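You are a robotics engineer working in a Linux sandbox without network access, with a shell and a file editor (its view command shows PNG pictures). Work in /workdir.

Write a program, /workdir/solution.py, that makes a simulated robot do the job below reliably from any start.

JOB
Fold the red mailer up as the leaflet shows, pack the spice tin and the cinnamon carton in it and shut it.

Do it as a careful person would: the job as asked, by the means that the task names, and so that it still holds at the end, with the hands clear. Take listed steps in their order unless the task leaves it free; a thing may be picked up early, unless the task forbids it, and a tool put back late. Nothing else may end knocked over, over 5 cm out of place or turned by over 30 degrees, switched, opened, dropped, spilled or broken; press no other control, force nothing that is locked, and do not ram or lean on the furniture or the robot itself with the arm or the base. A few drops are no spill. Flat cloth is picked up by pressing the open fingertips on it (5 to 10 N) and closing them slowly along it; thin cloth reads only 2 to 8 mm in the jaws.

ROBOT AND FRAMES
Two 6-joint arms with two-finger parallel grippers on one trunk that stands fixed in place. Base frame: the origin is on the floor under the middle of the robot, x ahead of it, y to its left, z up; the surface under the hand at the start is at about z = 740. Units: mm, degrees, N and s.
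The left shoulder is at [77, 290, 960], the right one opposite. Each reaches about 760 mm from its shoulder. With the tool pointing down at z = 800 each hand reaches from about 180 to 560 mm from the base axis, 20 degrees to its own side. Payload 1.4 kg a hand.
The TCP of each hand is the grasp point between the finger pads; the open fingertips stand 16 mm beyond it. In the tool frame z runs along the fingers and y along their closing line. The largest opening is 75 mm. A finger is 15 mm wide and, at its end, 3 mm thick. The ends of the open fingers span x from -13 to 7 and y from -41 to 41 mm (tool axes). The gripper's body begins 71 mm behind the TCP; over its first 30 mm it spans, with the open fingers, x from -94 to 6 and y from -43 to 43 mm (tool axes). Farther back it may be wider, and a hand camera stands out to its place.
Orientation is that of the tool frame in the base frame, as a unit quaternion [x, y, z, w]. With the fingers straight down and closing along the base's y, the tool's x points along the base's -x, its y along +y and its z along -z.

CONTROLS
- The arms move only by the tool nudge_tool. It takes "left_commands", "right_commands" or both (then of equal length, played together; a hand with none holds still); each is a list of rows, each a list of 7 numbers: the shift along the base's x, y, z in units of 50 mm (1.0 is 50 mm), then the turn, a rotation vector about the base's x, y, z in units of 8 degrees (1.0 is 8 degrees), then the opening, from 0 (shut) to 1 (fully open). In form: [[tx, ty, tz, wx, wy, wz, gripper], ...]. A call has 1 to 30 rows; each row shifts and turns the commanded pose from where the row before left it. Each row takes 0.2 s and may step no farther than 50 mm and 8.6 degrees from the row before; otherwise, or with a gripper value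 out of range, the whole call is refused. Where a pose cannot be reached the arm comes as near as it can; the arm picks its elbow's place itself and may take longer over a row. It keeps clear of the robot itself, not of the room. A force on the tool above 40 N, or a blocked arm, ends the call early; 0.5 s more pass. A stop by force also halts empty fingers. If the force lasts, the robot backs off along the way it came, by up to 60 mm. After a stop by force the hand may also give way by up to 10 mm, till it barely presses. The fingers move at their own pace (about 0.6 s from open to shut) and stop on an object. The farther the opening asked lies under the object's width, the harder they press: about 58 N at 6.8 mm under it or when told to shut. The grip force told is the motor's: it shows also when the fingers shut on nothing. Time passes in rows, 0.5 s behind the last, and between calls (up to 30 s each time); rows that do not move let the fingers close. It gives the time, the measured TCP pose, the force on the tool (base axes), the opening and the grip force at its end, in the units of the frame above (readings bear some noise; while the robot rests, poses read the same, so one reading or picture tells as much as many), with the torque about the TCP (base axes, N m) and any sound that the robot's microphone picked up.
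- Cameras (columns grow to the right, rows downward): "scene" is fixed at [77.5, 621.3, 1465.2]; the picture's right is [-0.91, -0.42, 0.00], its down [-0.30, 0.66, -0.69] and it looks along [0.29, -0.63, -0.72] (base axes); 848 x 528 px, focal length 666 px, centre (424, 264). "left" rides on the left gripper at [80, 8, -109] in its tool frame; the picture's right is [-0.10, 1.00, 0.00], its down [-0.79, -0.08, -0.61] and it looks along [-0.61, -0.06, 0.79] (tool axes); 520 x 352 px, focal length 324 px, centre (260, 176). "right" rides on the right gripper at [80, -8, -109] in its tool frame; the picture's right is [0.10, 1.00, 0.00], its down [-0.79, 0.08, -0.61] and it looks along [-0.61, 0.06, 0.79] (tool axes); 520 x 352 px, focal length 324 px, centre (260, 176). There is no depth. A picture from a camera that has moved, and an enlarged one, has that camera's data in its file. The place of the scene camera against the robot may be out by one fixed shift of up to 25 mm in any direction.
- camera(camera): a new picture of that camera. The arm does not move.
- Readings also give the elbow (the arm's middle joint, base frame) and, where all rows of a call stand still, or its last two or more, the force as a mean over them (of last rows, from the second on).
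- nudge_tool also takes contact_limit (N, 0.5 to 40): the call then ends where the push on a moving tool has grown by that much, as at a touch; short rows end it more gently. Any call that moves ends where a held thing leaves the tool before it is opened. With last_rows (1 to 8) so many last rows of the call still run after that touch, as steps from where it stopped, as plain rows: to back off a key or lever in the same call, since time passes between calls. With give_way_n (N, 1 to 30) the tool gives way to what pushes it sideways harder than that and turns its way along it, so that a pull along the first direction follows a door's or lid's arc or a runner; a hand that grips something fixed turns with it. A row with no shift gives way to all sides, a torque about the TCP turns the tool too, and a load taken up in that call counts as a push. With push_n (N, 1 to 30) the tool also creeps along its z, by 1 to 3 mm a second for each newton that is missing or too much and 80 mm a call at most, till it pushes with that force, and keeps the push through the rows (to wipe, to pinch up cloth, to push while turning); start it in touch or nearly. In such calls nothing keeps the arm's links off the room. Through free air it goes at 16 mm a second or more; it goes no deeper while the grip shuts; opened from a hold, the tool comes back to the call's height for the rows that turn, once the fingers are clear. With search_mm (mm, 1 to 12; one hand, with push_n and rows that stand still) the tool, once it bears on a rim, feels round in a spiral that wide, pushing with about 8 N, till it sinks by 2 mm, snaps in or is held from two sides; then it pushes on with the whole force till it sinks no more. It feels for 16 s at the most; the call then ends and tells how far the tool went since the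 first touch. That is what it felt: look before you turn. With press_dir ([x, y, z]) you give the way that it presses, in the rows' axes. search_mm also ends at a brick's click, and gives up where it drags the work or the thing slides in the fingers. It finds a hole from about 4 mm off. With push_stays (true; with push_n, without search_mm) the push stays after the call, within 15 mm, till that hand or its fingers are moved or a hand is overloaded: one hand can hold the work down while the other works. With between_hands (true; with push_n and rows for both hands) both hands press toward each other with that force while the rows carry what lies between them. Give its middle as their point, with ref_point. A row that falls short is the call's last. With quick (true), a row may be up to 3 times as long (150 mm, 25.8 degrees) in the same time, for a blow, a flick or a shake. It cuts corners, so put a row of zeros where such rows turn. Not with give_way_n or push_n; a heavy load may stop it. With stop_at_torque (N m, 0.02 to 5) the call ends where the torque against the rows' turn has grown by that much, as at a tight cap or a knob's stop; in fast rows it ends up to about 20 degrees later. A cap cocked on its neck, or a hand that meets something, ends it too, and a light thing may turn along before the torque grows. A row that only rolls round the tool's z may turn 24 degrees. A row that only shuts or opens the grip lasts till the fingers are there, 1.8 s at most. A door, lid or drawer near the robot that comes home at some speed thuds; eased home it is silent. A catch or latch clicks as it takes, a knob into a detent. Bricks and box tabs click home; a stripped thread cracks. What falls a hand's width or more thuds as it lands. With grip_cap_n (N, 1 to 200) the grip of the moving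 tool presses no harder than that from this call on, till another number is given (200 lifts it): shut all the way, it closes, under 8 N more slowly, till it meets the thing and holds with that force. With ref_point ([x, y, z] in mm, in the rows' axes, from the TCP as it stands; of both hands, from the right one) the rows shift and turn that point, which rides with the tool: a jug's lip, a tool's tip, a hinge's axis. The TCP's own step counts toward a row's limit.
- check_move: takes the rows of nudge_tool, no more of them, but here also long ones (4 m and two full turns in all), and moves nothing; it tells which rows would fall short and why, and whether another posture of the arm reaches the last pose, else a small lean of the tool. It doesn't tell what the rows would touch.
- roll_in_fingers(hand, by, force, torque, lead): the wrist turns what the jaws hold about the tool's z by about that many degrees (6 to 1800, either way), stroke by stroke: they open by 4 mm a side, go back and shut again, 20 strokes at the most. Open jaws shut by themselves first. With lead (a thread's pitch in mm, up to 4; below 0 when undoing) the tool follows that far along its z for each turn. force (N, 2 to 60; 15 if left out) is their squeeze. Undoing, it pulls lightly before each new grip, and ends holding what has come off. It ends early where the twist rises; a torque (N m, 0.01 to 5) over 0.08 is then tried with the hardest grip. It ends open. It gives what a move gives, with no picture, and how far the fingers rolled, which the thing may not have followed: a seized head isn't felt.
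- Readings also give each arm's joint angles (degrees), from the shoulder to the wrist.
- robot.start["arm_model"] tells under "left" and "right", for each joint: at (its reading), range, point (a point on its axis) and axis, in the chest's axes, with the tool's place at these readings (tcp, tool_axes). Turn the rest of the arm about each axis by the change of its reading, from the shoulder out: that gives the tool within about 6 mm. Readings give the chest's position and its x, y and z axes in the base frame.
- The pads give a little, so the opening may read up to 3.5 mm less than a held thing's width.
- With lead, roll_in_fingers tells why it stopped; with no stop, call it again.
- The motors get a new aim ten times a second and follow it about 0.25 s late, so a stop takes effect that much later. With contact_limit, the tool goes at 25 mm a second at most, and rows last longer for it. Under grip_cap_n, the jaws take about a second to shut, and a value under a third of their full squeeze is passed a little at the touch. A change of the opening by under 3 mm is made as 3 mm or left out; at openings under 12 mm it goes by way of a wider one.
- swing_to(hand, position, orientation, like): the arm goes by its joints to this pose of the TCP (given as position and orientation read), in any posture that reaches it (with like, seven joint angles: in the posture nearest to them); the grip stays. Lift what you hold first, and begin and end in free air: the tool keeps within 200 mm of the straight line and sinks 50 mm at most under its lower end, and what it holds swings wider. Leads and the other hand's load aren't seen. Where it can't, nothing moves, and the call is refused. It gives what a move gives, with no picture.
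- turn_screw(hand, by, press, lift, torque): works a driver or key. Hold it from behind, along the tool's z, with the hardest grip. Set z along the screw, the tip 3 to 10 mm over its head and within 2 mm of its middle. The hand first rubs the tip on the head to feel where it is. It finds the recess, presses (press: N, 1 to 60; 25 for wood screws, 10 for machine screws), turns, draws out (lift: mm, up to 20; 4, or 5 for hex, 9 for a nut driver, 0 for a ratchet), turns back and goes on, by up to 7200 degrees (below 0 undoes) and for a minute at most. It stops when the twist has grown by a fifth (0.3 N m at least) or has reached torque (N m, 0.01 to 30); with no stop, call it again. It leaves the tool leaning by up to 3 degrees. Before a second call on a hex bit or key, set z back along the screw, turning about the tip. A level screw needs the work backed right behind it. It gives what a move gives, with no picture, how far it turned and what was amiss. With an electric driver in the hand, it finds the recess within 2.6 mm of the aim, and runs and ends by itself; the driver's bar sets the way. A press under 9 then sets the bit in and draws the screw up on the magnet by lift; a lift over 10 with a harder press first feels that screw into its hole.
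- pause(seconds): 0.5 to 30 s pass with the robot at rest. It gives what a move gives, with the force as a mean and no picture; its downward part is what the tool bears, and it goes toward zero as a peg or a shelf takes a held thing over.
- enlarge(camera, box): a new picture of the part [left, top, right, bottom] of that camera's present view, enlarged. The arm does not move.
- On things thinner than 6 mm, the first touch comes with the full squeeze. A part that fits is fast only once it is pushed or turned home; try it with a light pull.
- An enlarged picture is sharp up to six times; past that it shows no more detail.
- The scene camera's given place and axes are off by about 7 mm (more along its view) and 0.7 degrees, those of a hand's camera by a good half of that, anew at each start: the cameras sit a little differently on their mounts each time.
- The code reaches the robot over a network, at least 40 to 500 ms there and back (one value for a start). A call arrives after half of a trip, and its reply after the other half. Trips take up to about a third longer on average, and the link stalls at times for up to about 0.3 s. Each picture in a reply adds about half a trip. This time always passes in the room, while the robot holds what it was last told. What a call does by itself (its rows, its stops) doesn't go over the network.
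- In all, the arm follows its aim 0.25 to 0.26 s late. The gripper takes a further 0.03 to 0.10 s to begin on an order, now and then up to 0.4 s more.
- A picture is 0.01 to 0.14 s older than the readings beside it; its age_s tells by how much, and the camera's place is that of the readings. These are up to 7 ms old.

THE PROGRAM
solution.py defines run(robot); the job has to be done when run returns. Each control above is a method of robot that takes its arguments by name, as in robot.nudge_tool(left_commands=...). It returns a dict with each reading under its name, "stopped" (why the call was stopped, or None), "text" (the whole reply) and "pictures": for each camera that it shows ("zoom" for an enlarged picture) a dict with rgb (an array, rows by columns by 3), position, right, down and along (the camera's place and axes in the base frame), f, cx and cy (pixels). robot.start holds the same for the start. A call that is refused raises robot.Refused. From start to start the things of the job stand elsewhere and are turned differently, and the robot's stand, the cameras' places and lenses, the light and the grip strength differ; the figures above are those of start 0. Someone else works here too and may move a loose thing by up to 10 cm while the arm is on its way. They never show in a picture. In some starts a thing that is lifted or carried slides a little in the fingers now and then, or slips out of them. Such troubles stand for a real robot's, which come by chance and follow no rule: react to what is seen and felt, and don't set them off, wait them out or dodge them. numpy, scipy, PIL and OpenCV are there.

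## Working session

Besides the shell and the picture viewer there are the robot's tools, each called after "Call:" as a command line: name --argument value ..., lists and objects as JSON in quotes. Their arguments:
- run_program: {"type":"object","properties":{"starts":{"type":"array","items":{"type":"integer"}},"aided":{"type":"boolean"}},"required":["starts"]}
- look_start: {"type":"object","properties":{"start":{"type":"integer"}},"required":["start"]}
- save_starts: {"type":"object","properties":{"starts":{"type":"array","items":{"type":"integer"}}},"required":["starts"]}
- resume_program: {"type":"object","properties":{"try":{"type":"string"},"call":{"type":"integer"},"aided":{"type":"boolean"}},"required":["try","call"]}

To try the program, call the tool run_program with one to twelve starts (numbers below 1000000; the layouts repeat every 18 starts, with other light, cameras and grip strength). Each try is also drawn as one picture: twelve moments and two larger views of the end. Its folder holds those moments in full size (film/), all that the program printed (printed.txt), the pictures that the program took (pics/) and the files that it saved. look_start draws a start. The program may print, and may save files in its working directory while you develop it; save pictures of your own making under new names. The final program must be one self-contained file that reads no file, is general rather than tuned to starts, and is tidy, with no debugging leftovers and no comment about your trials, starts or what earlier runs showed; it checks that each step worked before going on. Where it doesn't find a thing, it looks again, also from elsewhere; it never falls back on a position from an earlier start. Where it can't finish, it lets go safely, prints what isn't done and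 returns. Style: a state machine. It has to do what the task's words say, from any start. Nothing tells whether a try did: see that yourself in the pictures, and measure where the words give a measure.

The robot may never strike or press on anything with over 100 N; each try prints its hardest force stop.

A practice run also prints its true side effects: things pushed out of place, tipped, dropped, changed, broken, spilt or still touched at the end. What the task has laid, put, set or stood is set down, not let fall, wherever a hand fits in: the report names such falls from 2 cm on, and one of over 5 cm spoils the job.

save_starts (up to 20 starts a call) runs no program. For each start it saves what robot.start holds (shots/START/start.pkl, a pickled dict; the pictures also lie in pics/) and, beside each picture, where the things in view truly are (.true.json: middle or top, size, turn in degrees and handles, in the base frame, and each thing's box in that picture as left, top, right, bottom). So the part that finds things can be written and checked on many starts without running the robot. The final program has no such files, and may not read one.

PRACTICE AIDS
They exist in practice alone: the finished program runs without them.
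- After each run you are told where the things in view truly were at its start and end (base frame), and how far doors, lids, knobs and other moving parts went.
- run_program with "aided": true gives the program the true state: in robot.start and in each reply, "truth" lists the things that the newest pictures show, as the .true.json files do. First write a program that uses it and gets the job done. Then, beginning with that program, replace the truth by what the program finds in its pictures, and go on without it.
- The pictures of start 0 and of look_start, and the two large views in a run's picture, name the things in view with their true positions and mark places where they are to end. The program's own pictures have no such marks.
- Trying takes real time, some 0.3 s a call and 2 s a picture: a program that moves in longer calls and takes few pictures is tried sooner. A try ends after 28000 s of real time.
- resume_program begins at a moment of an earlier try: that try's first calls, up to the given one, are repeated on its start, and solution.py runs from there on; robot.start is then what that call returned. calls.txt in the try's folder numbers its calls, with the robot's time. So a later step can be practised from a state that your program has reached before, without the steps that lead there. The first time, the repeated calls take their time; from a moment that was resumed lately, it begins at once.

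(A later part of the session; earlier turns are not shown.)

```bash
cd /workdir; cat src/a_geometry.py src/b_vision.py
```

```text
import copy
import re

import cv2
import numpy as np
from scipy.optimize import least_squares
from scipy.spatial.transform import Rotation

# ---------------------------------------------------------------- geometry (mm, degrees)

X, Y, Z = np.eye(3)
TABLE = 740.0
HANDS = ("left", "right")
SIGN = {"left": 1, "right": -1}
OTHER = {"left": "right", "right": "left"}


def vec(*values):
    return np.array(values, float)


def unit(v):
    return np.asarray(v, float) / np.linalg.norm(v)


def sin(degrees):
    return np.sin(np.radians(degrees))


def cos(degrees):
    return np.cos(np.radians(degrees))


def rot(axis, degrees):
    return cv2.Rodrigues(np.asarray(axis, float) * np.radians(degrees))[0]


def turn_between(a, b):
    """Rotation vector, in degrees, that turns pose a into pose b."""
    return Rotation.from_matrix(b[:3, :3] @ a[:3, :3].T).as_rotvec(degrees=True)


def pose(position=(0, 0, 0), rotation=np.eye(3)):
    T = np.eye(4)
    T[:3, :3], T[:3, 3] = rotation, position
    return T


def inv(T):
    return pose(-T[:3, 3] @ T[:3, :3], T[:3, :3].T)


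def apply(T, points):
    return np.asarray(points, float) @ T[:3, :3].T + T[:3, 3]


def about(point, axis, degrees):
    R = rot(axis, degrees)
    return pose(point - R @ point, R)


def twist(six):
    return pose(six[:3], rot(six[3:], 1.0))


def frame(z, x):
    z = unit(z)
    x = unit(x - z * np.dot(x, z))
    return np.column_stack([x, np.cross(z, x), z])


def blend(a, b, share):
    return pose(a[:3, 3] + share * (b[:3, 3] - a[:3, 3]), rot(turn_between(a, b), share) @ a[:3, :3])


DOWN = frame(-Z, -X)

# ---------------------------------------------------------------- the arms

JOINT_LOW = vec(-148, -88, 2, -88, 2, -118)
JOINT_HIGH = vec(173, 118, 175, 88, 178, 118)
UPPER_ARM, FOREARM, WRIST_LINK = 264.0, 252.24, 73.9


def arm_posture(hand, T):
    """For a tool pose: the room left to the nearest limit, and a point on and the axis of each joint."""
    mirror = vec(1, SIGN[hand], 1)
    x, z = T[:3, 0] * mirror, T[:3, 2] * mirror
    base = vec(60, 300, 960)
    wrist = T[:3, 3] * mirror - 166.5 * z - 44 * x
    out = unit((wrist - base) * vec(1, 1, 0))
    across = vec(-out[1], out[0], 0)
    link = unit(z - (z @ across) * across)
    normal = np.cross(link, across)
    shoulder, fore_end = base + 20 * out, wrist - WRIST_LINK * link
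    r, h = (fore_end - shoulder) @ out, (fore_end - shoulder)[2]
    bend = np.arccos(np.clip((r * r + h * h - UPPER_ARM ** 2 - FOREARM ** 2) / (2 * UPPER_ARM * FOREARM), -1, 1))
    lift = np.arctan2(r, h) - np.arctan2(FOREARM * np.sin(bend), UPPER_ARM + FOREARM * np.cos(bend))
    elbow = shoulder + UPPER_ARM * (np.sin(lift) * out + np.cos(lift) * Z)
    pitch = np.arctan2(link @ out, link[2]) % (2 * np.pi)
    bend += np.radians(13.76)
    angles = np.degrees([-np.arctan2(out[1], out[0]), lift, bend, pitch - lift - bend,
                         np.arccos(-z @ across), np.arctan2(np.cross(normal, x) @ z, -normal @ x)])
    spare = min((angles - JOINT_LOW).min(), (JOINT_HIGH - angles).min(), (505 - np.hypot(r, h)) / 2)
    points = np.array([base, shoulder, elbow, fore_end, wrist, wrist]) * mirror
    axes = np.array([-Z, across, across, across, normal, -z]) * mirror * SIGN[hand]
    return spare, points, axes, angles


HULL = np.array([(x, side * y, z) for side in (1, -1)
                 for x, y, z in ((110, 20, -103), (110, 20, -131), (-94, 43, -54), (-94, 43, -101),
                                 (6, 43, -71), (-74, 25, -195), (-14, 25, -195))])
TRUNK_FRONT, TRUNK_TOP = 158.0, 884.0


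def room(hand, T):
    """How far a tool pose keeps from the arm's limits (degrees) and from the trunk's plate (2 mm to a degree)."""
    hull = apply(T, HULL)
    return min(arm_posture(hand, T)[0], np.maximum(hull[:, 0] - TRUNK_FRONT, hull[:, 2] - TRUNK_TOP).min() / 2)


# ---------------------------------------------------------------- the mailer
# Its frame lies on the table under the middle of the floor: u toward the lid, v to the left.

CARD = 2.8
HALF_DEPTH, HALF_WIDTH, HEIGHT, LID = 59.0, 98.3, 65.0, 114.5


def mirrored(half):
    return half + [(u, -v) for u, v in half[::-1] if v]


def blank_panels():
    """name: (parent, a point of its crease, its direction away from the crease, its outline), all when flat."""
    panels = {
        "floor": (None, (0, 0), (0, 0), mirrored([(59, 98.3), (-59, 98.3)])),
        "front": ("floor", (-59, 0), (-1, 0), mirrored([(-59, 95.5), (-124, 95.5), (-124, 10), (-117, 7), (-114, 0)])),
        "back": ("floor", (59, 0), (1, 0), mirrored([(124, 95.5), (59, 95.5)])),
        "lid": ("back", (124, 0), (1, 0), mirrored([(238.5, 87.8), (124, 87.8)])),
        "tuck": ("lid", (238.5, 0), (1, 0),
                 mirrored([(296.5, 59), (294.7, 68.2), (289.5, 76), (281.7, 81.2), (272.5, 83), (238.5, 83)])),
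    }
    ear = [(121.3, 95), (119.3, 125.5), (106, 150.2), (65.3, 150.2), (62, 146.7), (62, 95)]
    wing = [(231.3, 87), (211.8, 143.3), (174.5, 143.3), (160, 134.5), (148.7, 124.8), (138.5, 114.5),
            (131, 105), (127.5, 96), (127.5, 87)]
    for side, s in SIGN.items():
        for name, parent, v, outline in (
                ("front ear", "front", 95, [(-u, v) for u, v in ear]),
                ("back ear", "back", 95, ear),
                ("wing", "lid", 87, wing),
                ("outer", "floor", 98.3, [(60.2, 98.3), (60.2, 163.4), (-60.2, 163.4), (-60.2, 98.3)]),
                ("top", side + " outer", 163.4, [(56, 163.4), (56, 170.2), (-56, 170.2), (-56, 163.4)]),
                ("inner", side + " top", 170.2, [(56, 170.2), (52.7, 233.3), (-52.7, 233.3), (-56, 170.2)])):
            panels[f"{side} {name}"] = (parent, (0, s * v), (0, s), [(a, s * b) for a, b in outline])
    return {name: (parent, vec(*crease, CARD / 2), vec(*away, 0), np.array(outline, float))
            for name, (parent, crease, away, outline) in panels.items()}


PANELS = blank_panels()
CREASES = [name for name in PANELS if name != "floor"]
CREASE_AXIS = {name: np.cross(PANELS[name][2], Z) for name in CREASES}


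def panel_poses(angles):
    """Where each panel's flat coordinates lie in the mailer's frame when it is folded by these angles."""
    poses = {"floor": np.eye(4)}
    for name in CREASES:
        parent, crease = PANELS[name][:2]
        poses[name] = poses[parent] @ about(crease, CREASE_AXIS[name], angles.get(name, 0.0))
    return poses


def slab(outline, low, high):
    return np.array([[(u, v, z) for u, v in outline] for z in (low, high)], float)


SLABS = {name: slab(panel[3], 0, CARD) for name, panel in PANELS.items()}


# ---------------------------------------------------------------- pictures

class View:
    """A picture with the pose of its camera, sorted into red card, bright background and dark robot."""

    def __init__(self, camera, picture):
        self.camera = camera
        self.rgb = np.asarray(picture["rgb"], np.float32)
        self.f, self.centre = picture["f"], vec(picture["cx"], picture["cy"])
        self.told = pose(picture["position"], frame(picture["along"], np.asarray(picture["right"], float)))
        self.pose = self.told
        self.smooth = cv2.GaussianBlur(self.rgb, (0, 0), 0.8)
        red = redness(self.smooth)
        bright = self.smooth[..., 1] > 0.45 * np.percentile(self.smooth[..., 1], 92)
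        self.card = (red > 0.25).astype(np.float32) - ((red < 0.18) & bright)

    def pixel(self, points):
        local = (points - self.pose[:3, 3]) @ self.pose[:3, :3]
        return self.centre + self.f * local[..., :2] / np.maximum(local[..., 2:], 20)

    def on_level(self, pixels, z):
        rays = np.column_stack([(pixels - self.centre) / self.f, np.ones(len(pixels))]) @ self.pose[:3, :3].T
        return self.pose[:3, 3] + rays * (z - self.pose[2, 3]) / np.minimum(rays[:, 2:], -1e-3)

    def pixel_rates(self, points, normals):
        """How fast each point's pixel moves along its normal under a twist of the point (shift, turn)."""
        local = (points - self.pose[:3, 3]) @ self.pose[:3, :3]
        depth = local[:, 2:]
        rate = self.f / depth * np.column_stack([normals, -(normals * local[:, :2] / depth).sum(1)])
        rate = rate @ self.pose[:3, :3].T
        return np.hstack([rate, np.cross(points, rate)])

    def silhouette(self, slabs, scale=1):
        mask = np.zeros((self.rgb.shape[0] * scale, self.rgb.shape[1] * scale), np.uint8)
        for solid in slabs:
            corners = np.clip(self.pixel(solid) * scale - 0.5, -9000, 9000)
            cv2.fillConvexPoly(mask, cv2.convexHull(np.round(corners.reshape(-1, 2) * 16).astype(np.int32)), 1, shift=4)
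        return mask

    def covers(self, slabs, points):
        """Which points the slabs would hide or back, also beyond the picture's border."""
        wide = copy.copy(self)
        wide.f = self.f / 3
        return sample(wide.silhouette(slabs), wide.pixel(points[None]))[0] > 0


def redness(rgb):
    return (rgb[..., 0] - rgb[..., 1]) / (rgb[..., 0] + rgb[..., 1] + 10)


def sample(image, pixels):
    pixels = (pixels - 0.5).astype(np.float32)
    return cv2.remap(image, pixels[..., 0], pixels[..., 1], cv2.INTER_LINEAR)


def folded_slabs(box, angles):
    return [apply(box @ T, SLABS[name]) for name, T in panel_poses(angles).items()]


def rim_samples(spacing=5.0):
    """Points along the panels' rims, in pairs on both faces, with the rim's direction and the panel's number."""
    rows = []
    for number, (_, _, _, outline) in enumerate(PANELS.values()):
        for a, b in zip(outline, np.roll(outline, -1, 0)):
            count = int(np.linalg.norm(b - a) / spacing)
            rows += [(*(a + (b - a) * (i + 0.5) / count), z, *unit(b - a), 0, number)
                     for i in range(count) for z in (0, CARD)]
    rows = np.array(rows)
    return rows[:, :3], rows[:, 3:6], rows[:, 6].astype(int)


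def carried_by(name):
    return {name} | carried_by(PANELS[name][0]) if name else set()


RIM, RIM_DIRECTION, RIM_PANEL = rim_samples()
RIM_SENSE = np.sign([cv2.contourArea(np.float32(panel[3]), True) for panel in PANELS.values()])
RIM_TURNS_WITH = np.array([[crease in carried_by(name) for crease in CREASES] for name in PANELS])[RIM_PANEL]


def outline_points(view, box, angles):
    """The rim points that lie on the mailer's silhouette: their numbers, places, pixels and outward normals."""
    poses = (box @ np.array([*map(panel_poses(angles).get, PANELS)]))[RIM_PANEL]
    points = np.einsum("nij,nj->ni", poses[:, :3, :3], RIM) + poses[:, :3, 3]
    pixels = view.pixel(points)
    along = view.pixel(points + np.einsum("nij,nj->ni", poses[:, :3, :3], RIM_DIRECTION)) - pixels
    normals = along[:, ::-1] * (1, -1) / (np.linalg.norm(along, axis=1)[:, None] + 1e-9)
    probes = pixels[:, None] + normals[:, None] * vec(-4, -2.5, -0.9, 0.9, 2.5, 4)[:, None]
    covered = sample(view.silhouette(folded_slabs(box, angles), 2), 2 * probes) > 0
    outward = covered[:, 1:3].all(1) & ~covered[:, 3:].any(1)
    inward = covered[:, 3:5].all(1) & ~covered[:, :3].any(1)
    normals[inward] *= -1
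    outermost = ((pixels - pixels[np.arange(len(pixels)) ^ 1]) * normals).sum(1) >= 0
    in_picture = ((pixels > 5) & (pixels < vec(*view.rgb.shape[1::-1]) - 5)).all(1)
    numbers = np.flatnonzero((outward | inward) & outermost & in_picture)
    return numbers, points[numbers], pixels[numbers], normals[numbers]


def card_edges(view, pixels, normals, reach):
    """How far along each normal, within its reach, red card gives way to the background; NaN where it doesn't."""
    steps = np.arange(-np.ceil(reach.max()) - 3, np.ceil(reach.max()) + 3.1, 0.5)
    colours = sample(view.rgb, pixels[:, None] + steps[:, None] * normals[:, None])
    green, red = colours[..., 1], redness(colours)
    valid = (red[:, :-12] > 0.22) & (red[:, 12:] < 0.1) & (green[:, 12:] > 1.5 * green[:, :-12] + 15)
    offset = steps[6:-6] / reach[:, None]
    strength = (green[:, 7:-5] - green[:, 5:-7]) * np.exp(-offset ** 2) * (valid & (abs(offset) <= 1))
    rows, window = np.arange(len(pixels))[:, None], strength.argmax(1)[:, None] + np.arange(2, 11)
    weight = np.maximum(green[rows, window + 1] - green[rows, window - 1], 0) ** 2 + 1e-6
    return np.where(strength.max(1) > 2, (weight * steps[window]).sum(1) / weight.sum(1), np.nan)


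def fingertip_pixel(view, expected):
    """The apex of the dark fingertip near the expected pixel, or None."""
    corner = np.round(expected - (24, 22)).astype(int)
    patch = cv2.resize(view.rgb[corner[1]:corner[1] + 44, corner[0]:corner[0] + 48, 0], None, fx=4, fy=4)
    dark, light = np.percentile(patch[-24:], 3), np.percentile(patch[:100], 25)
    count, labels = cv2.connectedComponents((patch < (dark + light) / 2).astype(np.uint8))
    if light < 1.6 * dark + 10 or count < 2:
        return None
    ys, xs = np.nonzero(labels == np.bincount(labels[-1], minlength=count)[1:].argmax() + 1)
    top = ys < ys.min() + 12
    if ys.min() == 0 or not 170 < top.sum() < 380:
        return None
    return corner + (vec(xs[top].mean(), ys[top].mean()) + 0.5) / 4


# ---------------------------------------------------------------- what the robot believes

def turn_twists(points, axes):
    axes = np.radians(axes)
    return np.hstack([np.cross(points, axes), axes])


def frame_twists(T):
    axes = T[:3, :3].T
    return np.vstack([np.hstack([axes, 0 * axes]), turn_twists(T[:3, 3], axes)])


class Belief:
    """One Kalman filter for the joints' offsets, the cameras' mounts, the mailer's pose and its crease angles."""

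    JOINTS = {"left": slice(0, 6), "right": slice(6, 12)}
    MOUNT = {"left": slice(12, 18), "right": slice(18, 24), "scene": slice(24, 30)}
    JITTER, BOX, ANGLES = slice(30, 36), slice(36, 42), slice(42, 58)
    APEX = vec(3.4, 39.0, 15.2)

    def __init__(self, told_mounts):
        self.told_mount = told_mounts
        self.state = np.zeros(58)
        self.cov = np.diag(np.r_[[0.5, 0.8, 1, 1.3, 1.4, 2.2] * 2, [3, 3, 3, 0.3, 0.3, 0.3] * 2,
                                 [13, 13, 13, 0.6, 0.6, 0.6], [0.1] * 28] ** 2)

    def reset(self, where, values, spread):
        where = np.atleast_1d(np.arange(len(self.state))[where])
        self.state[where] = values
        self.cov[where], self.cov[:, where] = 0, 0
        self.cov[where, where] = np.square(spread)

    @property
    def place(self):
        """The mailer's x, y and heading."""
        return self.state[self.BOX][[0, 1, 5]]

    @property
    def box(self):
        x, y, z, roll, pitch, heading = self.state[self.BOX]
        return pose((x, y, TABLE + z), rot(Z, heading) @ rot((roll, pitch, 0), 1.0))

    @property
    def angles(self):
        return dict(zip(CREASES, self.state[self.ANGLES]))

    def expect_place(self, place, shift, turn, tilt=0.1):
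        self.reset(self.BOX, (*place[:2], 0, 0, 0, place[2]), (shift, shift, 0.1 + tilt, tilt, tilt, turn))

    def expect_angle(self, name, angle, spread):
        self.reset(self.ANGLES.start + CREASES.index(name), angle, spread)

    def true_tool(self, hand, read):
        """Where the tool truly is when the motors read this pose."""
        _, points, axes, _ = arm_posture(hand, read)
        weight = (axes * np.cross(apply(read, (-40, 0, -110)) - points, -Z)).sum(1)
        sag = vec(0, 0.0009, 0.0018, 0.009, 0, 0) * weight + vec(0, 0, 0, 0, 0.35, 0.3) * np.tanh(weight / 11)
        for point, axis, offset in reversed(list(zip(points, axes, self.state[self.JOINTS[hand]] + sag))):
            read = about(point, axis, offset) @ read
        return read

    def reading_for(self, hand, wanted):
        read = wanted
        for _ in range(2):
            read = wanted @ inv(self.true_tool(hand, read)) @ read
        return read

    def aim_view(self, view):
        """Sets the view's camera pose, and gives the twist of the picture's content for each part of the state."""
        twists = np.zeros((len(self.state), 6))
        view.pose = view.told
        if view.camera in HANDS:
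            read = view.told @ inv(self.told_mount[view.camera])
            view.pose = self.true_tool(view.camera, read) @ self.told_mount[view.camera]
            twists[self.JOINTS[view.camera]] = -turn_twists(*arm_posture(view.camera, read)[1:3])
        view.pose = view.pose @ twist(self.state[self.MOUNT[view.camera]]) @ twist(self.state[self.JITTER])
        twists[self.MOUNT[view.camera]] = twists[self.JITTER] = -frame_twists(view.pose)
        return twists

    def sight_fingertips(self, view):
        """The open fingertips show how a hand's camera sits on its mount."""
        mount = self.MOUNT[view.camera]
        for side in (1, -1):
            tip = np.tile(self.APEX * (1, side, 1), (2, 1))
            view.pose = self.told_mount[view.camera] @ twist(self.state[mount])
            expected = view.pixel(tip[0])
            seen = fingertip_pixel(view, expected)
            if seen is None:
                continue
            rates = np.zeros((2, len(self.state)))
            rates[:, mount] = -view.pixel_rates(tip, np.eye(2)) @ frame_twists(view.pose).T
            spread = rates @ self.cov @ rates.T + 0.6 ** 2 * np.eye(2)
            if (seen - expected) @ np.linalg.solve(spread, seen - expected) < 16:
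                gain = self.cov @ rates.T @ np.linalg.inv(spread)
                self.state = self.state + gain @ (seen - expected)
                self.cov = self.cov - gain @ rates @ self.cov

    def fit(self, view, guess=None):
        """Fits the mailer's silhouette to the picture. Gives the share of its edges found, and their number."""
        jitter = 0.1 if view.camera == "scene" else 1.0
        self.reset(self.JITTER, 0, jitter * vec(0.9, 0.9, 0.9, 0.2, 0.2, 0.2))
        prior, prior_weight, cov = self.state.copy(), np.linalg.inv(self.cov), self.cov
        if guess is not None:
            self.state[self.BOX][[0, 1, 5]] = guess
        for limit in (30, 24, 18, 11, 7, 4, 3, 3):
            twists, box, poses = self.aim_view(view), self.box, panel_poses(self.angles)
            twists[self.BOX] = frame_twists(box)
            twists[self.BOX][:3, :3] = np.eye(3)
            creases = [(box @ poses[name], name) for name in CREASES]
            twists[self.ANGLES] = turn_twists([apply(T, PANELS[name][1]) for T, name in creases],
                                              [T[:3, :3] @ CREASE_AXIS[name] for T, name in creases])
            numbers, points, pixels, normals = outline_points(view, box, self.angles)
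            if len(numbers) < 12:
                self.state = prior
                return 0.0, 0
            rates = view.pixel_rates(points, normals) @ twists.T
            rates[:, self.ANGLES] *= RIM_TURNS_WITH[numbers]
            reach = np.clip(3 * np.sqrt(((rates @ self.cov) * rates).sum(1)), 3, limit)
            miss = card_edges(view, pixels, normals, reach)
            found = ~np.isnan(miss)
            rates, miss, scale = rates[found], miss[found], reach[found] / 4
            step = np.zeros(len(prior))
            for _ in range(4):
                weight = 0.4 / (scale ** 2 + (miss - rates @ step) ** 2)
                cov = np.linalg.inv(prior_weight + rates.T @ (rates * weight[:, None]))
                step = cov @ (rates.T @ (weight * miss) - prior_weight @ (self.state - prior))
            self.state = self.state + step
        self.cov = cov
        self.aim_view(view)
        in_sight = (sample(view.card, pixels[:, None] + normals[:, None] * vec(-4, 4)[:, None]) != 0).all(1)
        close = int((abs(miss) < 1.5).sum())
        return close / max(in_sight.sum(), close, 1), close

    def agreement(self, views, angles):
        """Red pixels less background pixels that the mailer would cover if it were folded by these angles."""
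        return sum(float((view.card * view.silhouette(folded_slabs(self.box, angles))).sum()) for view in views)

    def scan_angle(self, views, name, candidates):
        """Takes the crease's angle that explains the pictures best."""
        scores = np.array([self.agreement(views, {**self.angles, name: angle}) for angle in candidates])
        near_best = np.asarray(candidates)[scores > scores.max() - 40]
        self.expect_angle(name, near_best[abs(near_best - self.angles[name]).argmin()], 3 + np.ptp(near_best) / 3)

    def search_place(self, views, middle, shift, turn):
        """The place, within this shift and turn of the middle, where the mailer as folded explains the pictures best."""
        poses = np.array([*map(panel_poses(self.angles).get, PANELS)])[RIM_PANEL[::10]]
        outward = np.cross(RIM_DIRECTION[::10], Z) * RIM_SENSE[RIM_PANEL[::10], None]
        inner, outer = (np.einsum("nij,nj->ni", poses[:, :3, :3], RIM[::10] + margin * outward) + poses[:, :3, 3]
                        for margin in (-7, 9))
        maps = [cv2.GaussianBlur(view.card, (0, 0), 1.5) for view in views]
        for view in views:
            self.aim_view(view)
        for step, step_turn in ((14, 6), (4, 2)):
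            offsets = np.arange(-shift, shift + 1, step)
            spots = np.array([(middle[0] + a, middle[1] + b, TABLE) for a in offsets for b in offsets])
            best = (-np.inf, middle)
            for heading in middle[2] + np.arange(-turn, turn + 1, step_turn):
                box, score = pose((*middle[:2], TABLE), rot(Z, heading)), 0
                for view, image in zip(views, maps):
                    free = ~view.covers(folded_slabs(box, self.angles), apply(box, outer))
                    for points, sign in ((inner, 1), (outer[free], -1)):
                        seen = sign * sample(image, view.pixel(spots[:, None] + points @ box[:3, :3].T))
                        score = score + np.minimum(seen, 0.3 * seen).sum(1)
                best = max(best, (score.max(), (*spots[score.argmax(), :2], heading)))
            middle, shift, turn = best[1], 16, 6
        return vec(*middle)
```

```bash
cd /workdir; cat src/b_wares.py src/c_motion.py
```

```text
# ---------------------------------------------------------------- the tin and the carton

def greenness(rgb):
    return (rgb[..., 1] - rgb[..., 0]) / (rgb[..., 1] + rgb[..., 0] + 14)


def yellowness(rgb):
    return (rgb[..., :2].min(-1) - rgb[..., 2]) / (rgb[..., 1] + rgb[..., 2] + 14)


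class Ware:
    """A flat pack with a coloured rim. Its place is x, y and the heading of its long side.

    The levels tell how far its tint lies above the table's, everywhere and at its best: on the table, and in the mailer.
    """

    THICK = 20.0
    SPOKES = np.array([(cos(a), sin(a)) for a in range(0, 360, 10)]).T

    def __init__(self, name, length, width, chamfer, tint, levels):
        self.name, self.length, self.width, self.tint, self.levels = name, length, width, tint, levels
        half = [(length / 2, width / 2 - chamfer), (length / 2 - chamfer, width / 2)]
        self.outline = np.array(mirrored(half + [(-u, v) for u, v in half[::-1]]))

    def solid(self, place, floor=0.0):
        return apply(pose((*place[:2], TABLE + floor), rot(Z, place[2])), slab(self.outline, 0, self.THICK))

    def clearance(self, place, rectangles):
        rim = self.solid(place)[0]
        rim = np.vstack([rim, (rim + np.roll(rim, 1, 0)) / 2])
        return min((abs(apply(inv(T), rim)[:, :2] - middle) - half).max(1).min() for T, middle, half in rectangles)

    def patches(self, view, inside):
        """The pixels of each patch in the picture that has this pack's colour and about its size."""
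        tint, (weak, strong) = self.tint(view.smooth), self.levels[inside]
        tint = tint - np.percentile(tint[view.card < 0], 85)
        count, labels = cv2.connectedComponents(cv2.morphologyEx(np.uint8(tint > weak), cv2.MORPH_CLOSE, np.ones((5, 5))))
        for label in np.flatnonzero(np.bincount(labels[tint > strong], minlength=count) > 25):
            pixels = np.argwhere(labels == label)[:, ::-1] + 0.5
            sides = cv2.minAreaRect(np.float32(view.on_level(pixels, TABLE + self.THICK)[:, :2]))[1]
            if 0.45 < max(sides) / self.length < 1.7 and min(sides) > 12:
                yield pixels

    def match(self, view, pixels, floor):
        """The place where the pack's outline fits this patch best, and the mean misfit in mm."""
        middle, sides, heading = cv2.minAreaRect(np.float32(view.on_level(pixels, TABLE + floor + 0.7 * self.THICK)[:, :2]))
        reach = (pixels @ self.SPOKES).max(0)
        scale = np.linalg.norm(vec(*middle, TABLE) - view.pose[:3, 3]) / view.f

        def misfit(place):
            return scale * ((view.pixel(self.solid(place, floor).reshape(-1, 3)) @ self.SPOKES).max(0) - reach)

        best = min((least_squares(misfit, (*middle, heading + turn), loss="soft_l1") for turn in (0, 90)), key=lambda fit: fit.cost)
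        return best.x, abs(best.fun).mean()

    def sight(self, view, inside=False):
        """The best match in the picture; with a great misfit the pack is partly hidden."""
        matches = [self.match(view, pixels, CARD * inside) for pixels in self.patches(view, inside)]
        return min(matches, key=lambda match: match[1], default=(None, np.inf))


CARTON = Ware("cinnamon carton", 110, 44, 1, greenness, ((0.06, 0.11), (-0.13, 0.07)))
TIN = Ware("spice tin", 85, 52, 3, yellowness, ((0.12, 0.22), (0.24, 0.32)))
WARES = (CARTON, TIN)


# ---------------------------------------------------------------- moving the arms

class Snag(Exception):
    """A step did not go as planned."""


def require(condition, otherwise):
    if not condition:
        raise Snag(otherwise)


STIFFNESS = vec(80, 80, 80, 20, 15, 10)
FRICTION = vec(0.12, 0.5, 0.4, 0.2, 0.28, 0.2)
OPEN, SHUT = 75.0, 0.0
TIP = vec(2, 0, 16)


def row_size(a, b):
    return vec(np.linalg.norm(b[:3, 3] - a[:3, 3]), np.linalg.norm(turn_between(a, b)))


class Path:
    """Rows for one hand: the true pose wanted, the opening, and the force that the fingertips are to exert."""

    def __init__(self, hand, last, rows=()):
        self.hand, self.last, self.rows = hand, last, list(rows)

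    def to(self, *poses, step=42, turn=7.5, grip=None, push=(0, 0, 0)):
        for goal in poses:
            start, opening, force = self.last
            count = int(np.ceil(max(*row_size(start, goal) / (step, turn), np.linalg.norm(force - push) / 4, 1)))
            self.rows += [(blend(start, goal, share), opening if grip is None else grip, force + share * (push - force))
                          for share in np.arange(1, count + 1) / count]
            self.last = self.rows[-1]
        return self

    def stay(self, seconds, grip=None):
        self.last = (self.last[0], self.last[1] if grip is None else grip, self.last[2])
        self.rows += [self.last] * int(round(seconds / 0.2))
        return self


class Rig:
    """The two arms and their cameras, driven in true poses."""

    def __init__(self, robot):
        self.robot, self.reading = robot, dict(robot.start)
        self.belief = Belief({hand: inv(self.read(hand)) @ self.view(hand).told for hand in HANDS})
        self.aim, self.row, self.sense, self.clicks = {}, {}, {}, 0
        for hand in HANDS:
            self.restart(hand, self.width(hand))

    def restart(self, hand, opening):
        """Takes the motors' aim to be where the hand stands, as it is at the start and after a stop."""
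        self.aim[hand], self.sense[hand] = self.read(hand), np.zeros(6)
        self.relax(hand, opening)

    def relax(self, hand, opening):
        """Lets the next path begin where the hand stands, with no force."""
        self.row[hand] = (self.tool(hand), opening, np.zeros(3))

    def call(self, control, **arguments):
        reply = getattr(self.robot, control)(**arguments)
        self.clicks += str(reply.get("heard")).count("click")
        self.reading.update(reply)
        return reply

    def read(self, hand):
        return pose(self.reading[hand + "_position"], Rotation.from_quat(self.reading[hand + "_orientation"]).as_matrix())

    def tool(self, hand):
        return self.belief.true_tool(hand, self.read(hand))

    def width(self, hand):
        return self.reading[hand + "_gripper_width"]

    def lag(self, hand):
        """From where the fingertips are to where they should be."""
        return apply(self.row[hand][0], TIP) - apply(self.tool(hand), TIP)

    def view(self, camera):
        return View(camera, self.reading["pictures"][camera])

    def look(self, camera):
        self.call("camera", camera=camera)
        view = self.view(camera)
        self.belief.aim_view(view)
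        return view

    def path(self, hand):
        return Path(hand, self.row[hand])

    def aims(self, hand, rows):
        """The motors' aims for these rows: offset so that the soft joints overcome their friction and exert the force."""
        aims, sense = [], self.sense[hand]
        before = arm_posture(hand, self.belief.reading_for(hand, self.row[hand][0]))[3]
        for goal, _, force in rows:
            aim = self.belief.reading_for(hand, goal)
            _, points, axes, angles = arm_posture(hand, aim)
            sense, before = np.clip(sense + (angles - before) / 0.35, -1, 1), angles
            torques = (axes * np.cross(apply(aim, TIP) - points, force)).sum(1) / 1000
            for point, axis, offset in reversed(list(zip(points, axes, np.degrees(torques / STIFFNESS) + FRICTION * sense))):
                aim = about(point, axis, offset) @ aim
            if arm_posture(hand, aim)[0] < -7:
                raise Snag(f"the {hand} hand cannot reach {np.round(goal[:3, 3])}")
            aims.append((aim, sense))
        return aims

    def steps(self, rows):
        """The rows cut into steps that nudge_tool takes: for each the number of its row and the aims at its end."""
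        plans = {hand: self.aims(hand, rows[hand]) for hand in rows}
        steps, before = [], dict(self.aim)
        for number in range(len(next(iter(rows.values())))):
            aims = {hand: plans[hand][number][0] for hand in rows}
            parts = 1 + int(max(np.max(row_size(before[hand], aims[hand]) / (49.5, 8.5)) for hand in rows))
            steps += [(number, {hand: blend(before[hand], aims[hand], part / parts) for hand in rows})
                      for part in range(1, parts + 1)]
            before = aims
        return steps, plans

    def send(self, steps, rows, options):
        """One call of nudge_tool. Gives its reply, and how many of the steps it began."""
        before, commands = dict(self.aim), {hand: [] for hand in rows}
        for number, aims in steps:
            for hand, aim in aims.items():
                commands[hand].append([*(aim - before[hand])[:3, 3] / 50, *turn_between(before[hand], aim) / 8,
                                       rows[hand][number][1] / OPEN])
            before = aims
        reply = self.call("nudge_tool", **{hand + "_commands": np.array(commands[hand]).tolist() for hand in rows}, **options)
        short = {hand: str(reply[key]) for key in reply for hand in rows if key.startswith(hand + " hand out of reach")}
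        row = re.search(r"row (\d+)", reply["stopped"] or "".join(short.values()))
        count = min(int(row[1]), len(steps)) if row else len(steps)
        before = steps[count - 2][1] if count > 1 else dict(self.aim)
        number, aims = steps[count - 1]
        self.aim.update(aims)
        self.row.update({hand: rows[hand][number] for hand in rows})
        for hand, text in short.items():
            missing = vec(*re.search(r"short by ([\d.]+) mm and ([\d.]+) deg", text).groups())
            shares = 1 - np.minimum(missing / (row_size(before[hand], aims[hand]) + 1e-6), 1)
            self.aim[hand] = pose(blend(before[hand], aims[hand], shares[0])[:3, 3], blend(before[hand], aims[hand], shares[1])[:3, :3])
            goal = [aims[hand] for row, aims in steps if row == number][-1]
            if (row_size(self.aim[hand], goal) > (16, 10)).any():
                raise Snag(f"the {hand} hand falls short: {text}")
        return reply, count

    def run(self, *paths, carrying=False, **options):
        """Plays the paths together. Card that springs out of the jaws is no reason to stop; a lost load is."""
        length = max(len(path.rows) for path in paths)
        rows = {path.hand: path.rows + [path.last] * (length - len(path.rows)) for path in paths}
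        while length:
            steps, plans = self.steps(rows)
            reply, count = self.send(steps[:30], rows, options)
            done = steps[count - 1][0] + 1
            self.sense.update({hand: plans[hand][done - 1][1] for hand in rows})
            if count < len(steps) and count == 30:
                done = steps[count][0]
            if reply["stopped"]:
                done -= 1
                rows = {hand: rows.get(hand, [self.row[hand]] * length) for hand in HANDS}
                for hand in HANDS:
                    self.restart(hand, self.row[hand][1])
                if carrying or "held thing" not in reply["stopped"]:
                    raise Snag(f"a move ended early: {reply['stopped']}")
            rows, length = {hand: rest[done:] for hand, rest in rows.items()}, length - done

    def try_run(self, path, **options):
        """Plays a path that may well end early; the other hand then takes up its hold again."""
        hold = self.path(OTHER[path.hand]).stay(0.2)
        try:
            self.run(path, **options)
        except Snag:
            self.run(hold)

    def wait(self, seconds):
        self.call("pause", seconds=seconds)
```

```bash
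cd /workdir; cat src/d_hands.py
```

```text
# ---------------------------------------------------------------- hand poses
# Poses in the mailer's frame are written for the left hand; `sided` mirrors them for the right.

BENCH = vec(385, 0, 0)
FLIP = np.diag([1.0, -1, 1, 1])
SETTING_TIME = 4


def sided(hand, T):
    return T if hand == "left" else FLIP @ T @ FLIP


def flat_hand(lean, swing=0.0, forward=0.0):
    """Fingers closing along v and camera to the front; tipped to the front, leant out, then swung round to the front."""
    return rot(Z, swing) @ rot(X, -lean) @ rot(Y, -forward) @ DOWN


def edge_hand(lean, forward=0.0):
    """Fingers closing along u and camera to the side; leant out to the side, then to the front."""
    return rot(Y, -forward) @ rot(X, -lean) @ frame(-Z, Y)


def overhand(lean):
    """Like edge_hand, but with the camera on the inner side, where the fingers have their straight edge."""
    return edge_hand(lean) @ rot(Z, 180)


def tip_at(point, rotation, tip=TIP):
    return pose(np.asarray(point, float) - rotation @ tip, rotation)


LID_VIEW = tip_at((10, 150, 230), edge_hand(22))


def finger(rotation, direction, opening=OPEN):
    """The tip, in the tool's frame, of the finger that lies farther in this direction."""
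    return TIP + np.sign(rotation[:, 1] @ direction) * opening / 2 * Y


def standing(u, v, rotation):
    """The pose with the fingertips' lower corner on the card."""
    return tip_at((u, v, CARD), rotation, vec(0.5 - 5.5 * np.sign(rotation[2, 0]), 0, TIP[2]))


def front_hold(angle, radius=26):
    """The pose that pinches the front wall, standing at this angle, with the fingertips this far from its crease."""
    return about(vec(-HALF_DEPTH, 0, CARD / 2), Y, angle - 90) @ tip_at((-HALF_DEPTH, 58, radius), edge_hand(30))


def astride(v, z, lean, opening=SHUT):
    """The pose for work on a side wall, given by where the inner fingertip is."""
    rotation = flat_hand(lean, 0, 22)
    return tip_at((-22, v, z), rotation, finger(rotation, -Y, opening))


def upright_by(angle):
    """The direction that is tipped by this angle from straight up toward the front."""
    return vec(-sin(angle), 0, cos(angle))


def on_lid(angle, radius, v, out=CARD / 2):
    """A point on the outside of the lid, lowered by this angle, this far from its hinge."""
    return vec(HALF_DEPTH, v, HEIGHT + CARD / 2) + radius * upright_by(angle) + out * upright_by(angle - 90)


def raised(T, height):
    return pose(height * Z) @ T


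def backed(T, distance):
    """The pose drawn back along the fingers."""
    return T @ pose(-distance * Z)


def down(newtons):
    return -newtons * Z


def laid(place, height=0.0):
    return pose((*place[:2], TABLE + height), rot(Z, place[2]))


def grasp(lean):
    """The pose, in a pack's frame, that holds it across its middle, leaning toward the camera's side."""
    return tip_at((0, 0, 11), flat_hand(0, 0, lean))


def clear_of_lid(u):
    """How far a hand that reaches into the mailer at u has to lean to the front for its wrist to clear the upright lid."""
    return np.degrees(np.arcsin(np.clip((u + 28) / 190, 0, 0.5)))


def bearing(hand, place):
    """The direction, in degrees, in which this arm reaches out to a place."""
    return np.degrees(np.arctan2(place[1] - SIGN[hand] * 300, place[0] - 60))


def nearer_hand(place):
    return "left" if place[1] > 0 else "right"


def easiest(options, ease, enough=10):
    """The first option that is easy enough, or else the one that comes nearest to that."""
    return max(options, key=lambda option: min(ease(option), enough))


def wing_reach(place):
    """With the flat blank at this place: the hand nearer to a wing, how far it tips back to prise it, and the room left."""
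    def ease(tip_back):
        return min(room(hand, laid(place) @ sided(hand, tip_at((190, 110, 12), flat_hand(-rock, 0, tip_back)))) for rock in (0, 22))

    hand = min(HANDS, key=lambda side: np.linalg.norm(apply(laid(place), (190, SIGN[side] * 143, 0))[:2] - (77, SIGN[side] * 290)))
    return hand, easiest((5, 12, 20), ease, 6), max(map(ease, (5, 12, 20)))


def handiness(place):
    """Above 0 where the flat blank has a wing within reach and leaves both hands room in front of the trunk."""
    return min(wing_reach(place)[2] - 5, (place[0] - 215 * abs(sin(place[2])) - 230) / 2)


# ---------------------------------------------------------------- moves and looks that the steps share

class Hands:
    def __init__(self, robot):
        self.rig = Rig(robot)
        self.holder = self.load = None
        self.last_seen, self.set_in = {}, set()

    @property
    def belief(self):
        return self.rig.belief

    def angle(self, crease):
        return self.belief.angles[crease]

    def at(self, hand, T):
        return self.belief.box @ sided(hand, T)

    def towards(self, hand, direction):
        return self.belief.box[:3, :3] @ (vec(1, SIGN[hand], 1) * direction)

    def room(self, hand, *poses):
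        return min(room(hand, self.at(hand, T)) for T in poses)

    def unturned(self, hand):
        """The turn that takes most of the mailer's heading out of a hand's pose."""
        return rot(Z, -0.6 * SIGN[hand] * self.belief.place[2])

    def is_at(self, place, shift, turn):
        miss = self.belief.place - place
        return np.hypot(*miss[:2]) < shift and abs(miss[2]) < turn

    def has_card(self, hand):
        return 0.8 < self.rig.width(hand) < 8

    def go(self, hand, *poses, **options):
        return self.rig.path(hand).to(*[self.at(hand, T) for T in poses], **options)

    def swing(self, hand, goal, **options):
        """The path to a pose in the base frame that rolls the wrist the way its joint can go."""
        path = self.rig.path(hand)
        start = path.last[0]
        _, _, axes, angles = arm_posture(hand, start)
        roll = arm_posture(hand, goal)[3][5] - angles[5]
        if abs(roll) > 110:
            path.to(pose((start + goal)[:3, 3] / 2, rot(axes[5], roll / 2) @ start[:3, :3]), **options)
        return path.to(goal, **options)

    def press(self, hand, T, newtons, grip=SHUT):
        """The path that comes down gently on the card at T and presses on it."""
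        return (self.go(hand, raised(T, 70), grip=grip).to(self.at(hand, raised(T, 12)))
                .to(self.at(hand, raised(T, -2)), step=5).to(self.at(hand, T), push=down(newtons)))

    def braced(self, path):
        """Plays one hand's path while the other, which holds the mailer, counters its sideways push."""
        T, opening, force = self.rig.row[OTHER[path.hand]]
        rows = [(T, opening, force * Z - push * (1, 1, 0)) for _, _, push in path.rows]
        self.rig.run(path, Path(OTHER[path.hand], rows[-1], rows))

    def rise(self, hand, height):
        path = self.rig.path(hand)
        return path.to(path.last[0]).to(raised(path.last[0], height))

    def let_go(self, hand):
        """Opens a hand a little and draws it back along its fingers, then up."""
        rig = self.rig
        rig.relax(hand, rig.row[hand][1])
        start = rig.row[hand][0]
        rig.try_run(rig.path(hand).stay(0.4).stay(0.6, grip=min(rig.width(hand) + 14, OPEN)), grip_cap_n=200)
        if start[2, 3] < TABLE + 190:
            ways = [[backed(start, back), raised(backed(start, back), up)] for back in (70, 35, 0) for up in (90, 50, 20)]
            rig.try_run(rig.path(hand).to(*easiest(ways, lambda way: min(room(hand, T) for T in way), 2), step=20))

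    # ------------------------------------------------------------ the mailer

    def lookout(self, hand):
        return tip_at((0, 215, 160), self.unturned(hand) @ edge_hand(4))

    def measure(self, views, shift, expected):
        """Fits the mailer's place and the creases named, each given as (expected, least, most). Tells if it fits."""
        belief, before = self.belief, (self.belief.state.copy(), self.belief.cov.copy())
        creases = {name.replace("_", " "): angles for name, angles in expected.items()}
        for name, (angle, _, _) in creases.items():
            belief.expect_angle(name, angle, 5)
        belief.expect_place(belief.place, min(shift, 40), min(shift / 3, 10))
        if shift > 40:
            belief.expect_place(belief.search_place(views, belief.place, shift, 54), 40, 10)
        for _ in range(2 if creases else 1):
            if 8 < shift <= 40:
                belief.expect_place(belief.search_place(views, belief.place, 42, 18), 6, 2)
            for name, (_, least, most) in creases.items():
                belief.scan_angle(views, name, np.arange(least, most + 1, 4.0))
        fits = [belief.fit(view, belief.search_place([view], belief.place, 42, 6) if shift > 40 else None) for view in views]
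        if any(share > 0.6 and count > 25 for share, count in fits):
            return True
        belief.state, belief.cov = before
        for view in views:
            belief.aim_view(view)
        return False

    def inspect(self, hands=HANDS, shift=6, **expected):
        views = [self.rig.look(hand) for hand in hands]
        require(self.measure(views, shift, expected) or self.measure(views, 30, expected), "the mailer is not where it should be")

    def look_over(self, **options):
        self.rig.run(*[self.swing(hand, self.at(hand, self.lookout(hand)), grip=SHUT) for hand in HANDS])
        self.inspect(**options)

    def look_at_lid(self, **expected):
        self.rig.run(*[self.go(hand, LID_VIEW, grip=OPEN) for hand in HANDS])
        self.inspect(shift=12, **expected)

    def overview(self, x=340, y=140, yaw=0):
        """Takes both hands high over the table and gives their pictures."""
        rig = self.rig
        rig.run(*[self.swing(hand, pose((x, SIGN[hand] * y, 1000), flat_hand(0, SIGN[hand] * yaw)), grip=OPEN) for hand in HANDS])
        for hand in HANDS:
            if np.linalg.norm(rig.lag(hand)) > 12:
                rig.restart(hand, OPEN)
        return [rig.look(hand) for hand in HANDS]

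    def find_mailer(self, **expected):
        for viewpoint in ((340, 140), (290, 150, -20), (330, 260, -60)):
            if self.measure(self.overview(*viewpoint) + [self.rig.look("scene")], 224, expected):
                return
        raise Snag("the mailer is nowhere to be seen")

    def hold_front(self, hand, angle=86):
        """Pinches the front wall upright and presses the mailer down on the bench; the other hand then lets go of it."""
        rig, belief, before = self.rig, self.belief, self.holder
        if before == hand:
            return
        first = min(self.angle("front"), angle)
        rig.run(self.go(hand, pose(80 * upright_by(90 - first)) @ front_hold(first), grip=40)
                .to(self.at(hand, front_hold(first)), step=25).stay(1.0, grip=SHUT))
        require(self.has_card(hand), "the front wall is not in the jaws")
        if before is None and not (first > 80 and self.is_at(BENCH, 12, 3)):
            rig.run(self.go(hand, front_hold(angle), push=down(4)))
            belief.expect_place(BENCH, 8, 3)
            belief.expect_angle("front", angle, 0.5)
            rig.run(self.go(hand, front_hold(angle), push=down(3), step=10, turn=3))
        rig.run(self.go(hand, front_hold(angle), push=down(18)))
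        self.release_front()
        self.holder = hand

    def release_front(self):
        if self.holder:
            path, self.holder = self.rig.path(self.holder), None
            self.rig.run(path.to(path.last[0]).stay(0.6, grip=40).to(raised(path.last[0], 80)))

    def prise(self, hand, flap, edge, outward, camera_side, tip_back, most):
        """One open finger pins the card, the other pinches a flat flap's edge and rocks it up; it stays a little raised."""
        rig, gap = self.rig, 6
        upright = rot(np.cross(Z, camera_side), tip_back) @ frame(-Z, camera_side)
        pin, bite = edge + (gap - OPEN) * outward + CARD * Z, OPEN - gap

        def rocked(angle, opening=OPEN):
            return tip_at(pin, rot(np.cross(outward, Z), angle) @ upright, finger(upright, -outward, opening) + 4 * X)

        def pinching(angle, opening):
            return trim @ self.at(hand, rocked(angle, opening))

        def settle(first):
            """Rocks the hand from this angle until the pinning finger takes the load from the one on the table."""
            rig.run(rig.path(hand).to(raised(pinching(first, OPEN), 10), step=8).to(raised(pinching(first, OPEN), 3), step=5))
            for angle in np.arange(first, 2.5):
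                rig.run(rig.path(hand).to(pinching(angle, OPEN), step=5, push=down(12)).stay(0.2))
                if np.cross(self.towards(hand, outward), Z) @ rig.reading[hand + "_ft_torque"] < -0.1:
                    break
            return settle(first - 4) if angle == first > -12 else angle

        most = next((a for a in range(most, 16, -4) if self.room(hand, rocked(a)) > 5), 16)
        rig.run(self.go(hand, raised(rocked(0), 100), raised(rocked(0), 60), grip=OPEN))
        self.inspect([hand], 8)
        level = -2
        for attempt in range(5):
            if self.angle(flap) > (7 if attempt else 14):
                return
            rig.run(self.go(hand, raised(rocked(level - 3), 14), step=25))
            trim = pose(rig.lag(hand) * (1, 1, 0))
            level = settle(level - 3.5)
            for start, angle in ((level - 0.5, 20), (level, most)):
                rig.try_run(rig.path(hand).to(pinching(start, OPEN), push=down(18)).to(pinching(start, bite), push=down(18), grip=bite - 3)
                            .stay(0.6).stay(1.0, grip=bite - 22), grip_cap_n=11)
                rig.try_run(rig.path(hand).to(pinching(start + 4, bite), push=down(18), turn=2)
                            .to(pinching(angle, bite - angle / 8), push=down(18)).stay(0.2))
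                rig.try_run(rig.path(hand).stay(0.4, grip=OPEN).to(pinching(angle / 2, OPEN), push=down(6)))
            rig.run(self.rise(hand, 15).to(self.at(hand, raised(rocked(0), 60))), grip_cap_n=200)
            self.inspect([hand], 4, **{flap: (9, 0, 60)})
        require(self.angle(flap) > 7, f"the {flap} does not come off the table")

    def take_wing(self, hand, beside):
        """Pinches a wing of the upright lid, while the other hand plays the path beside."""
        hold = self.wing_hold(self.angle("back"), min(self.angle(hand + " wing"), 20))
        self.rig.run(self.go(hand, pose((-50, 30, 0)) @ backed(hold, 60), backed(hold, 60), grip=OPEN), beside)
        self.rig.run(self.go(hand, hold, step=25).stay(1.0, grip=SHUT))
        require(self.has_card(hand), "the lid's wing is not in the jaws")
        return hold

    def wing_hold(self, back, wing):
        poses = panel_poses({"back": back, "lid": self.angle("lid"), "left wing": wing})
        return poses["left wing"] @ tip_at((188, 108, CARD / 2), rot(Y, 90) @ edge_hand(50))

    def leave_wing(self, hand, hold):
        outside = backed(hold, 60)
        self.rig.run(self.rig.path(hand).stay(0.4, grip=OPEN).to(self.at(hand, outside), self.at(hand, pose((-60, 30, 0)) @ outside)))

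    # ------------------------------------------------------------ the packs

    def stand_by(self, hand):
        return self.swing(hand, pose((350, SIGN[hand] * 270, 930), flat_hand(0, -SIGN[hand] * 45)), grip=OPEN)

    def in_mailer(self, place):
        """A pack's place in the mailer's frame."""
        u, v, _ = apply(inv(self.belief.box), (*place[:2], TABLE))
        return vec(u, v, (place[2] - self.belief.place[2]) % 180)

    def is_inside(self, place):
        return self.angle("front") > 80 and (abs(self.in_mailer(place)[:2]) < (HALF_DEPTH, HALF_WIDTH)).all()

    def grip_for(self, hand, place):
        """How best to take a pack: the place with its heading turned to suit the wrist, the lean, and the room left."""
        def ease(option):
            hold = laid(option[0]) @ grasp(option[1])
            return min(room(hand, hold), room(hand, raised(hold, 45)), 12 + option[1])

        options = [(vec(*place[:2], place[2] + turn), lean) for lean in (14, 22, 8, 30, 0, -10) for turn in (0, 180)]
        best = easiest(options, ease)
        return (*best, ease(best))

    def close_look(self, hand, ware, place, aside):
        """Brings a hand's camera over a place, or this far aside from it to shift any glare, and gives what it sees of the pack."""
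        if self.is_inside(place):
            self.rig.run(self.go(hand, self.lookout(hand), tip_at((-10, 52, 145), edge_hand(1, 7)), grip=OPEN))
            view = self.rig.look(hand)
            self.rig.run(self.go(hand, self.lookout(hand)))
            self.measure([view], 6, {})
            return ware.sight(view, inside=True)
        turned, lean, _ = self.grip_for(hand, place)
        headings = (turned[2], bearing(hand, place), bearing(hand, place) - SIGN[hand] * 60)
        viewpoints = [laid((*place[:2], heading)) @ grasp(tilt) @ pose((back, aside, -105))
                      for back in (50, 100, 150) for heading in headings for tilt in (min(lean, 14), 20, -10)]
        viewpoint = easiest(viewpoints, lambda T: room(hand, T), 6)
        self.rig.run(self.swing(hand, viewpoint, grip=OPEN))
        return ware.sight(self.rig.look(hand))

    def clues(self, ware):
        """Places where the pack may be: where it was last, then what ever more pictures show."""
        if ware.name in self.last_seen:
            yield self.belief.place if ware.name in self.set_in else self.last_seen[ware.name]
        for viewpoint in ((330, 330), (340, 200, 50), (290, 150, -20), (300, 400, -50)):
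            views = self.overview(*viewpoint) + [self.rig.look("scene")]
            for place, misfit in sorted((ware.sight(view) for view in views), key=lambda sighting: sighting[1]):
                if place is not None:
                    yield place

    def find(self, ware):
        """The pack's place as a hand's camera sees it from close by, and that hand."""
        for place in self.clues(ware):
            for aside, tolerance in ((0, 2.5), (40, 3), (-40, 4.5)):
                if not (170 < place[0] < 760 and abs(place[1]) < 680):
                    break
                aim, hand = place, nearer_hand(place)
                place, misfit = self.close_look(hand, ware, aim, aside)
                if place is None:
                    break
                if misfit < (6 if self.is_inside(place) else tolerance) and np.linalg.norm((place - aim)[:2]) < 45:
                    self.last_seen[ware.name] = place
                    return place, hand
        raise Snag(f"the {ware.name} is nowhere to be seen")

    def rake(self, hand, place):
        """Presses shut fingertips on a pack that is out of reach and draws it nearer. Gives where it should then be."""
        way = -vec(cos(bearing(hand, place)), sin(bearing(hand, place)), 0)
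        distance = easiest(range(30, 121, 15), lambda far: self.grip_for(hand, place + far * way)[2], 14)
        touches = [laid((*place[:2], bearing(hand, place))) @ tip_at((0, 0, Ware.THICK), flat_hand(-SIGN[hand] * lean, -SIGN[hand] * 90))
                   for lean in (20, 35, 50, 60)]
        touch = easiest(touches, lambda T: min(room(hand, T), room(hand, raised(T, 40))))
        drawn = pose(distance * way) @ touch
        self.rig.run(self.swing(hand, raised(touch, 40), grip=SHUT).to(raised(touch, 8), step=15).to(touch, step=4, push=down(5))
                     .to(drawn, step=8, push=down(5) + 2 * way).stay(0.2).to(raised(drawn, 50), step=15))
        return place + distance * way

    def fetch(self, ware):
        """Finds a pack and, where it lies too far out, draws it within reach. Gives its place and the hand to take it."""
        for _ in range(4):
            place, hand = self.find(ware)
            if place[0] < 450 or self.is_inside(place) or self.grip_for(hand, place)[2] > 4:
                return place, hand
            self.last_seen[ware.name] = self.rake(hand, place)
        raise Snag(f"the {ware.name} is out of reach")

    def has_ware(self, hand, ware):
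        return abs(self.rig.width(hand) - ware.width) < 7

    def take(self, hand, ware, hold, opening=OPEN):
        """Shuts the jaws on a pack at this pose of the base frame and lifts it a little."""
        rig = self.rig
        self.set_in.discard(ware.name)
        rig.run(self.swing(hand, backed(hold, 45), grip=opening).to(hold, step=10))
        require(rig.lag(hand)[2] > -5, f"a finger came down on the {ware.name}")
        rig.run(rig.path(hand).stay(1.4, grip=SHUT), grip_cap_n=20)
        self.load = (hand, ware, hold)
        self.carry(rig.path(hand).to(raised(hold, 22), step=10))

    def carry(self, path):
        hand, ware, _ = self.load
        try:
            self.rig.run(path, carrying=True)
        finally:
            tool = self.rig.tool(hand)
            self.last_seen[ware.name] = vec(*tool[:2, 3], np.degrees(np.arctan2(-tool[0, 1], tool[1, 1])))
        require(self.has_ware(hand, ware), f"the {ware.name} is not in the jaws")

    def set_down(self, T, spread):
        """Lowers the pack until it bears, opens the jaws by this much and draws them out along the fingers."""
        rig, (hand, ware, _) = self.rig, self.load
        self.carry(rig.path(hand).to(T, step=5, push=down(3)).stay(0.4))
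        require(rig.lag(hand)[2] > -16, f"the {ware.name} came down on something")
        self.load = None
        rig.run(rig.path(hand).stay(0.8, grip=rig.width(hand) + spread).to(backed(T, 25), step=8).to(backed(T, 70), step=15), grip_cap_n=200)

    def put_back(self):
        """Returns a pack that is still in the jaws to where it was taken from."""
        if self.load and self.has_ware(*self.load[:2]):
            hand, _, hold = self.load
            self.rig.relax(hand, SHUT)
            over = [raised(T, TABLE + 115 - T[2, 3]) for T in (self.rig.tool(hand), hold)]
            self.carry(self.rig.path(hand).to(*over, raised(hold, 12), step=20))
            self.set_down(hold, 12)
        self.load = None
```

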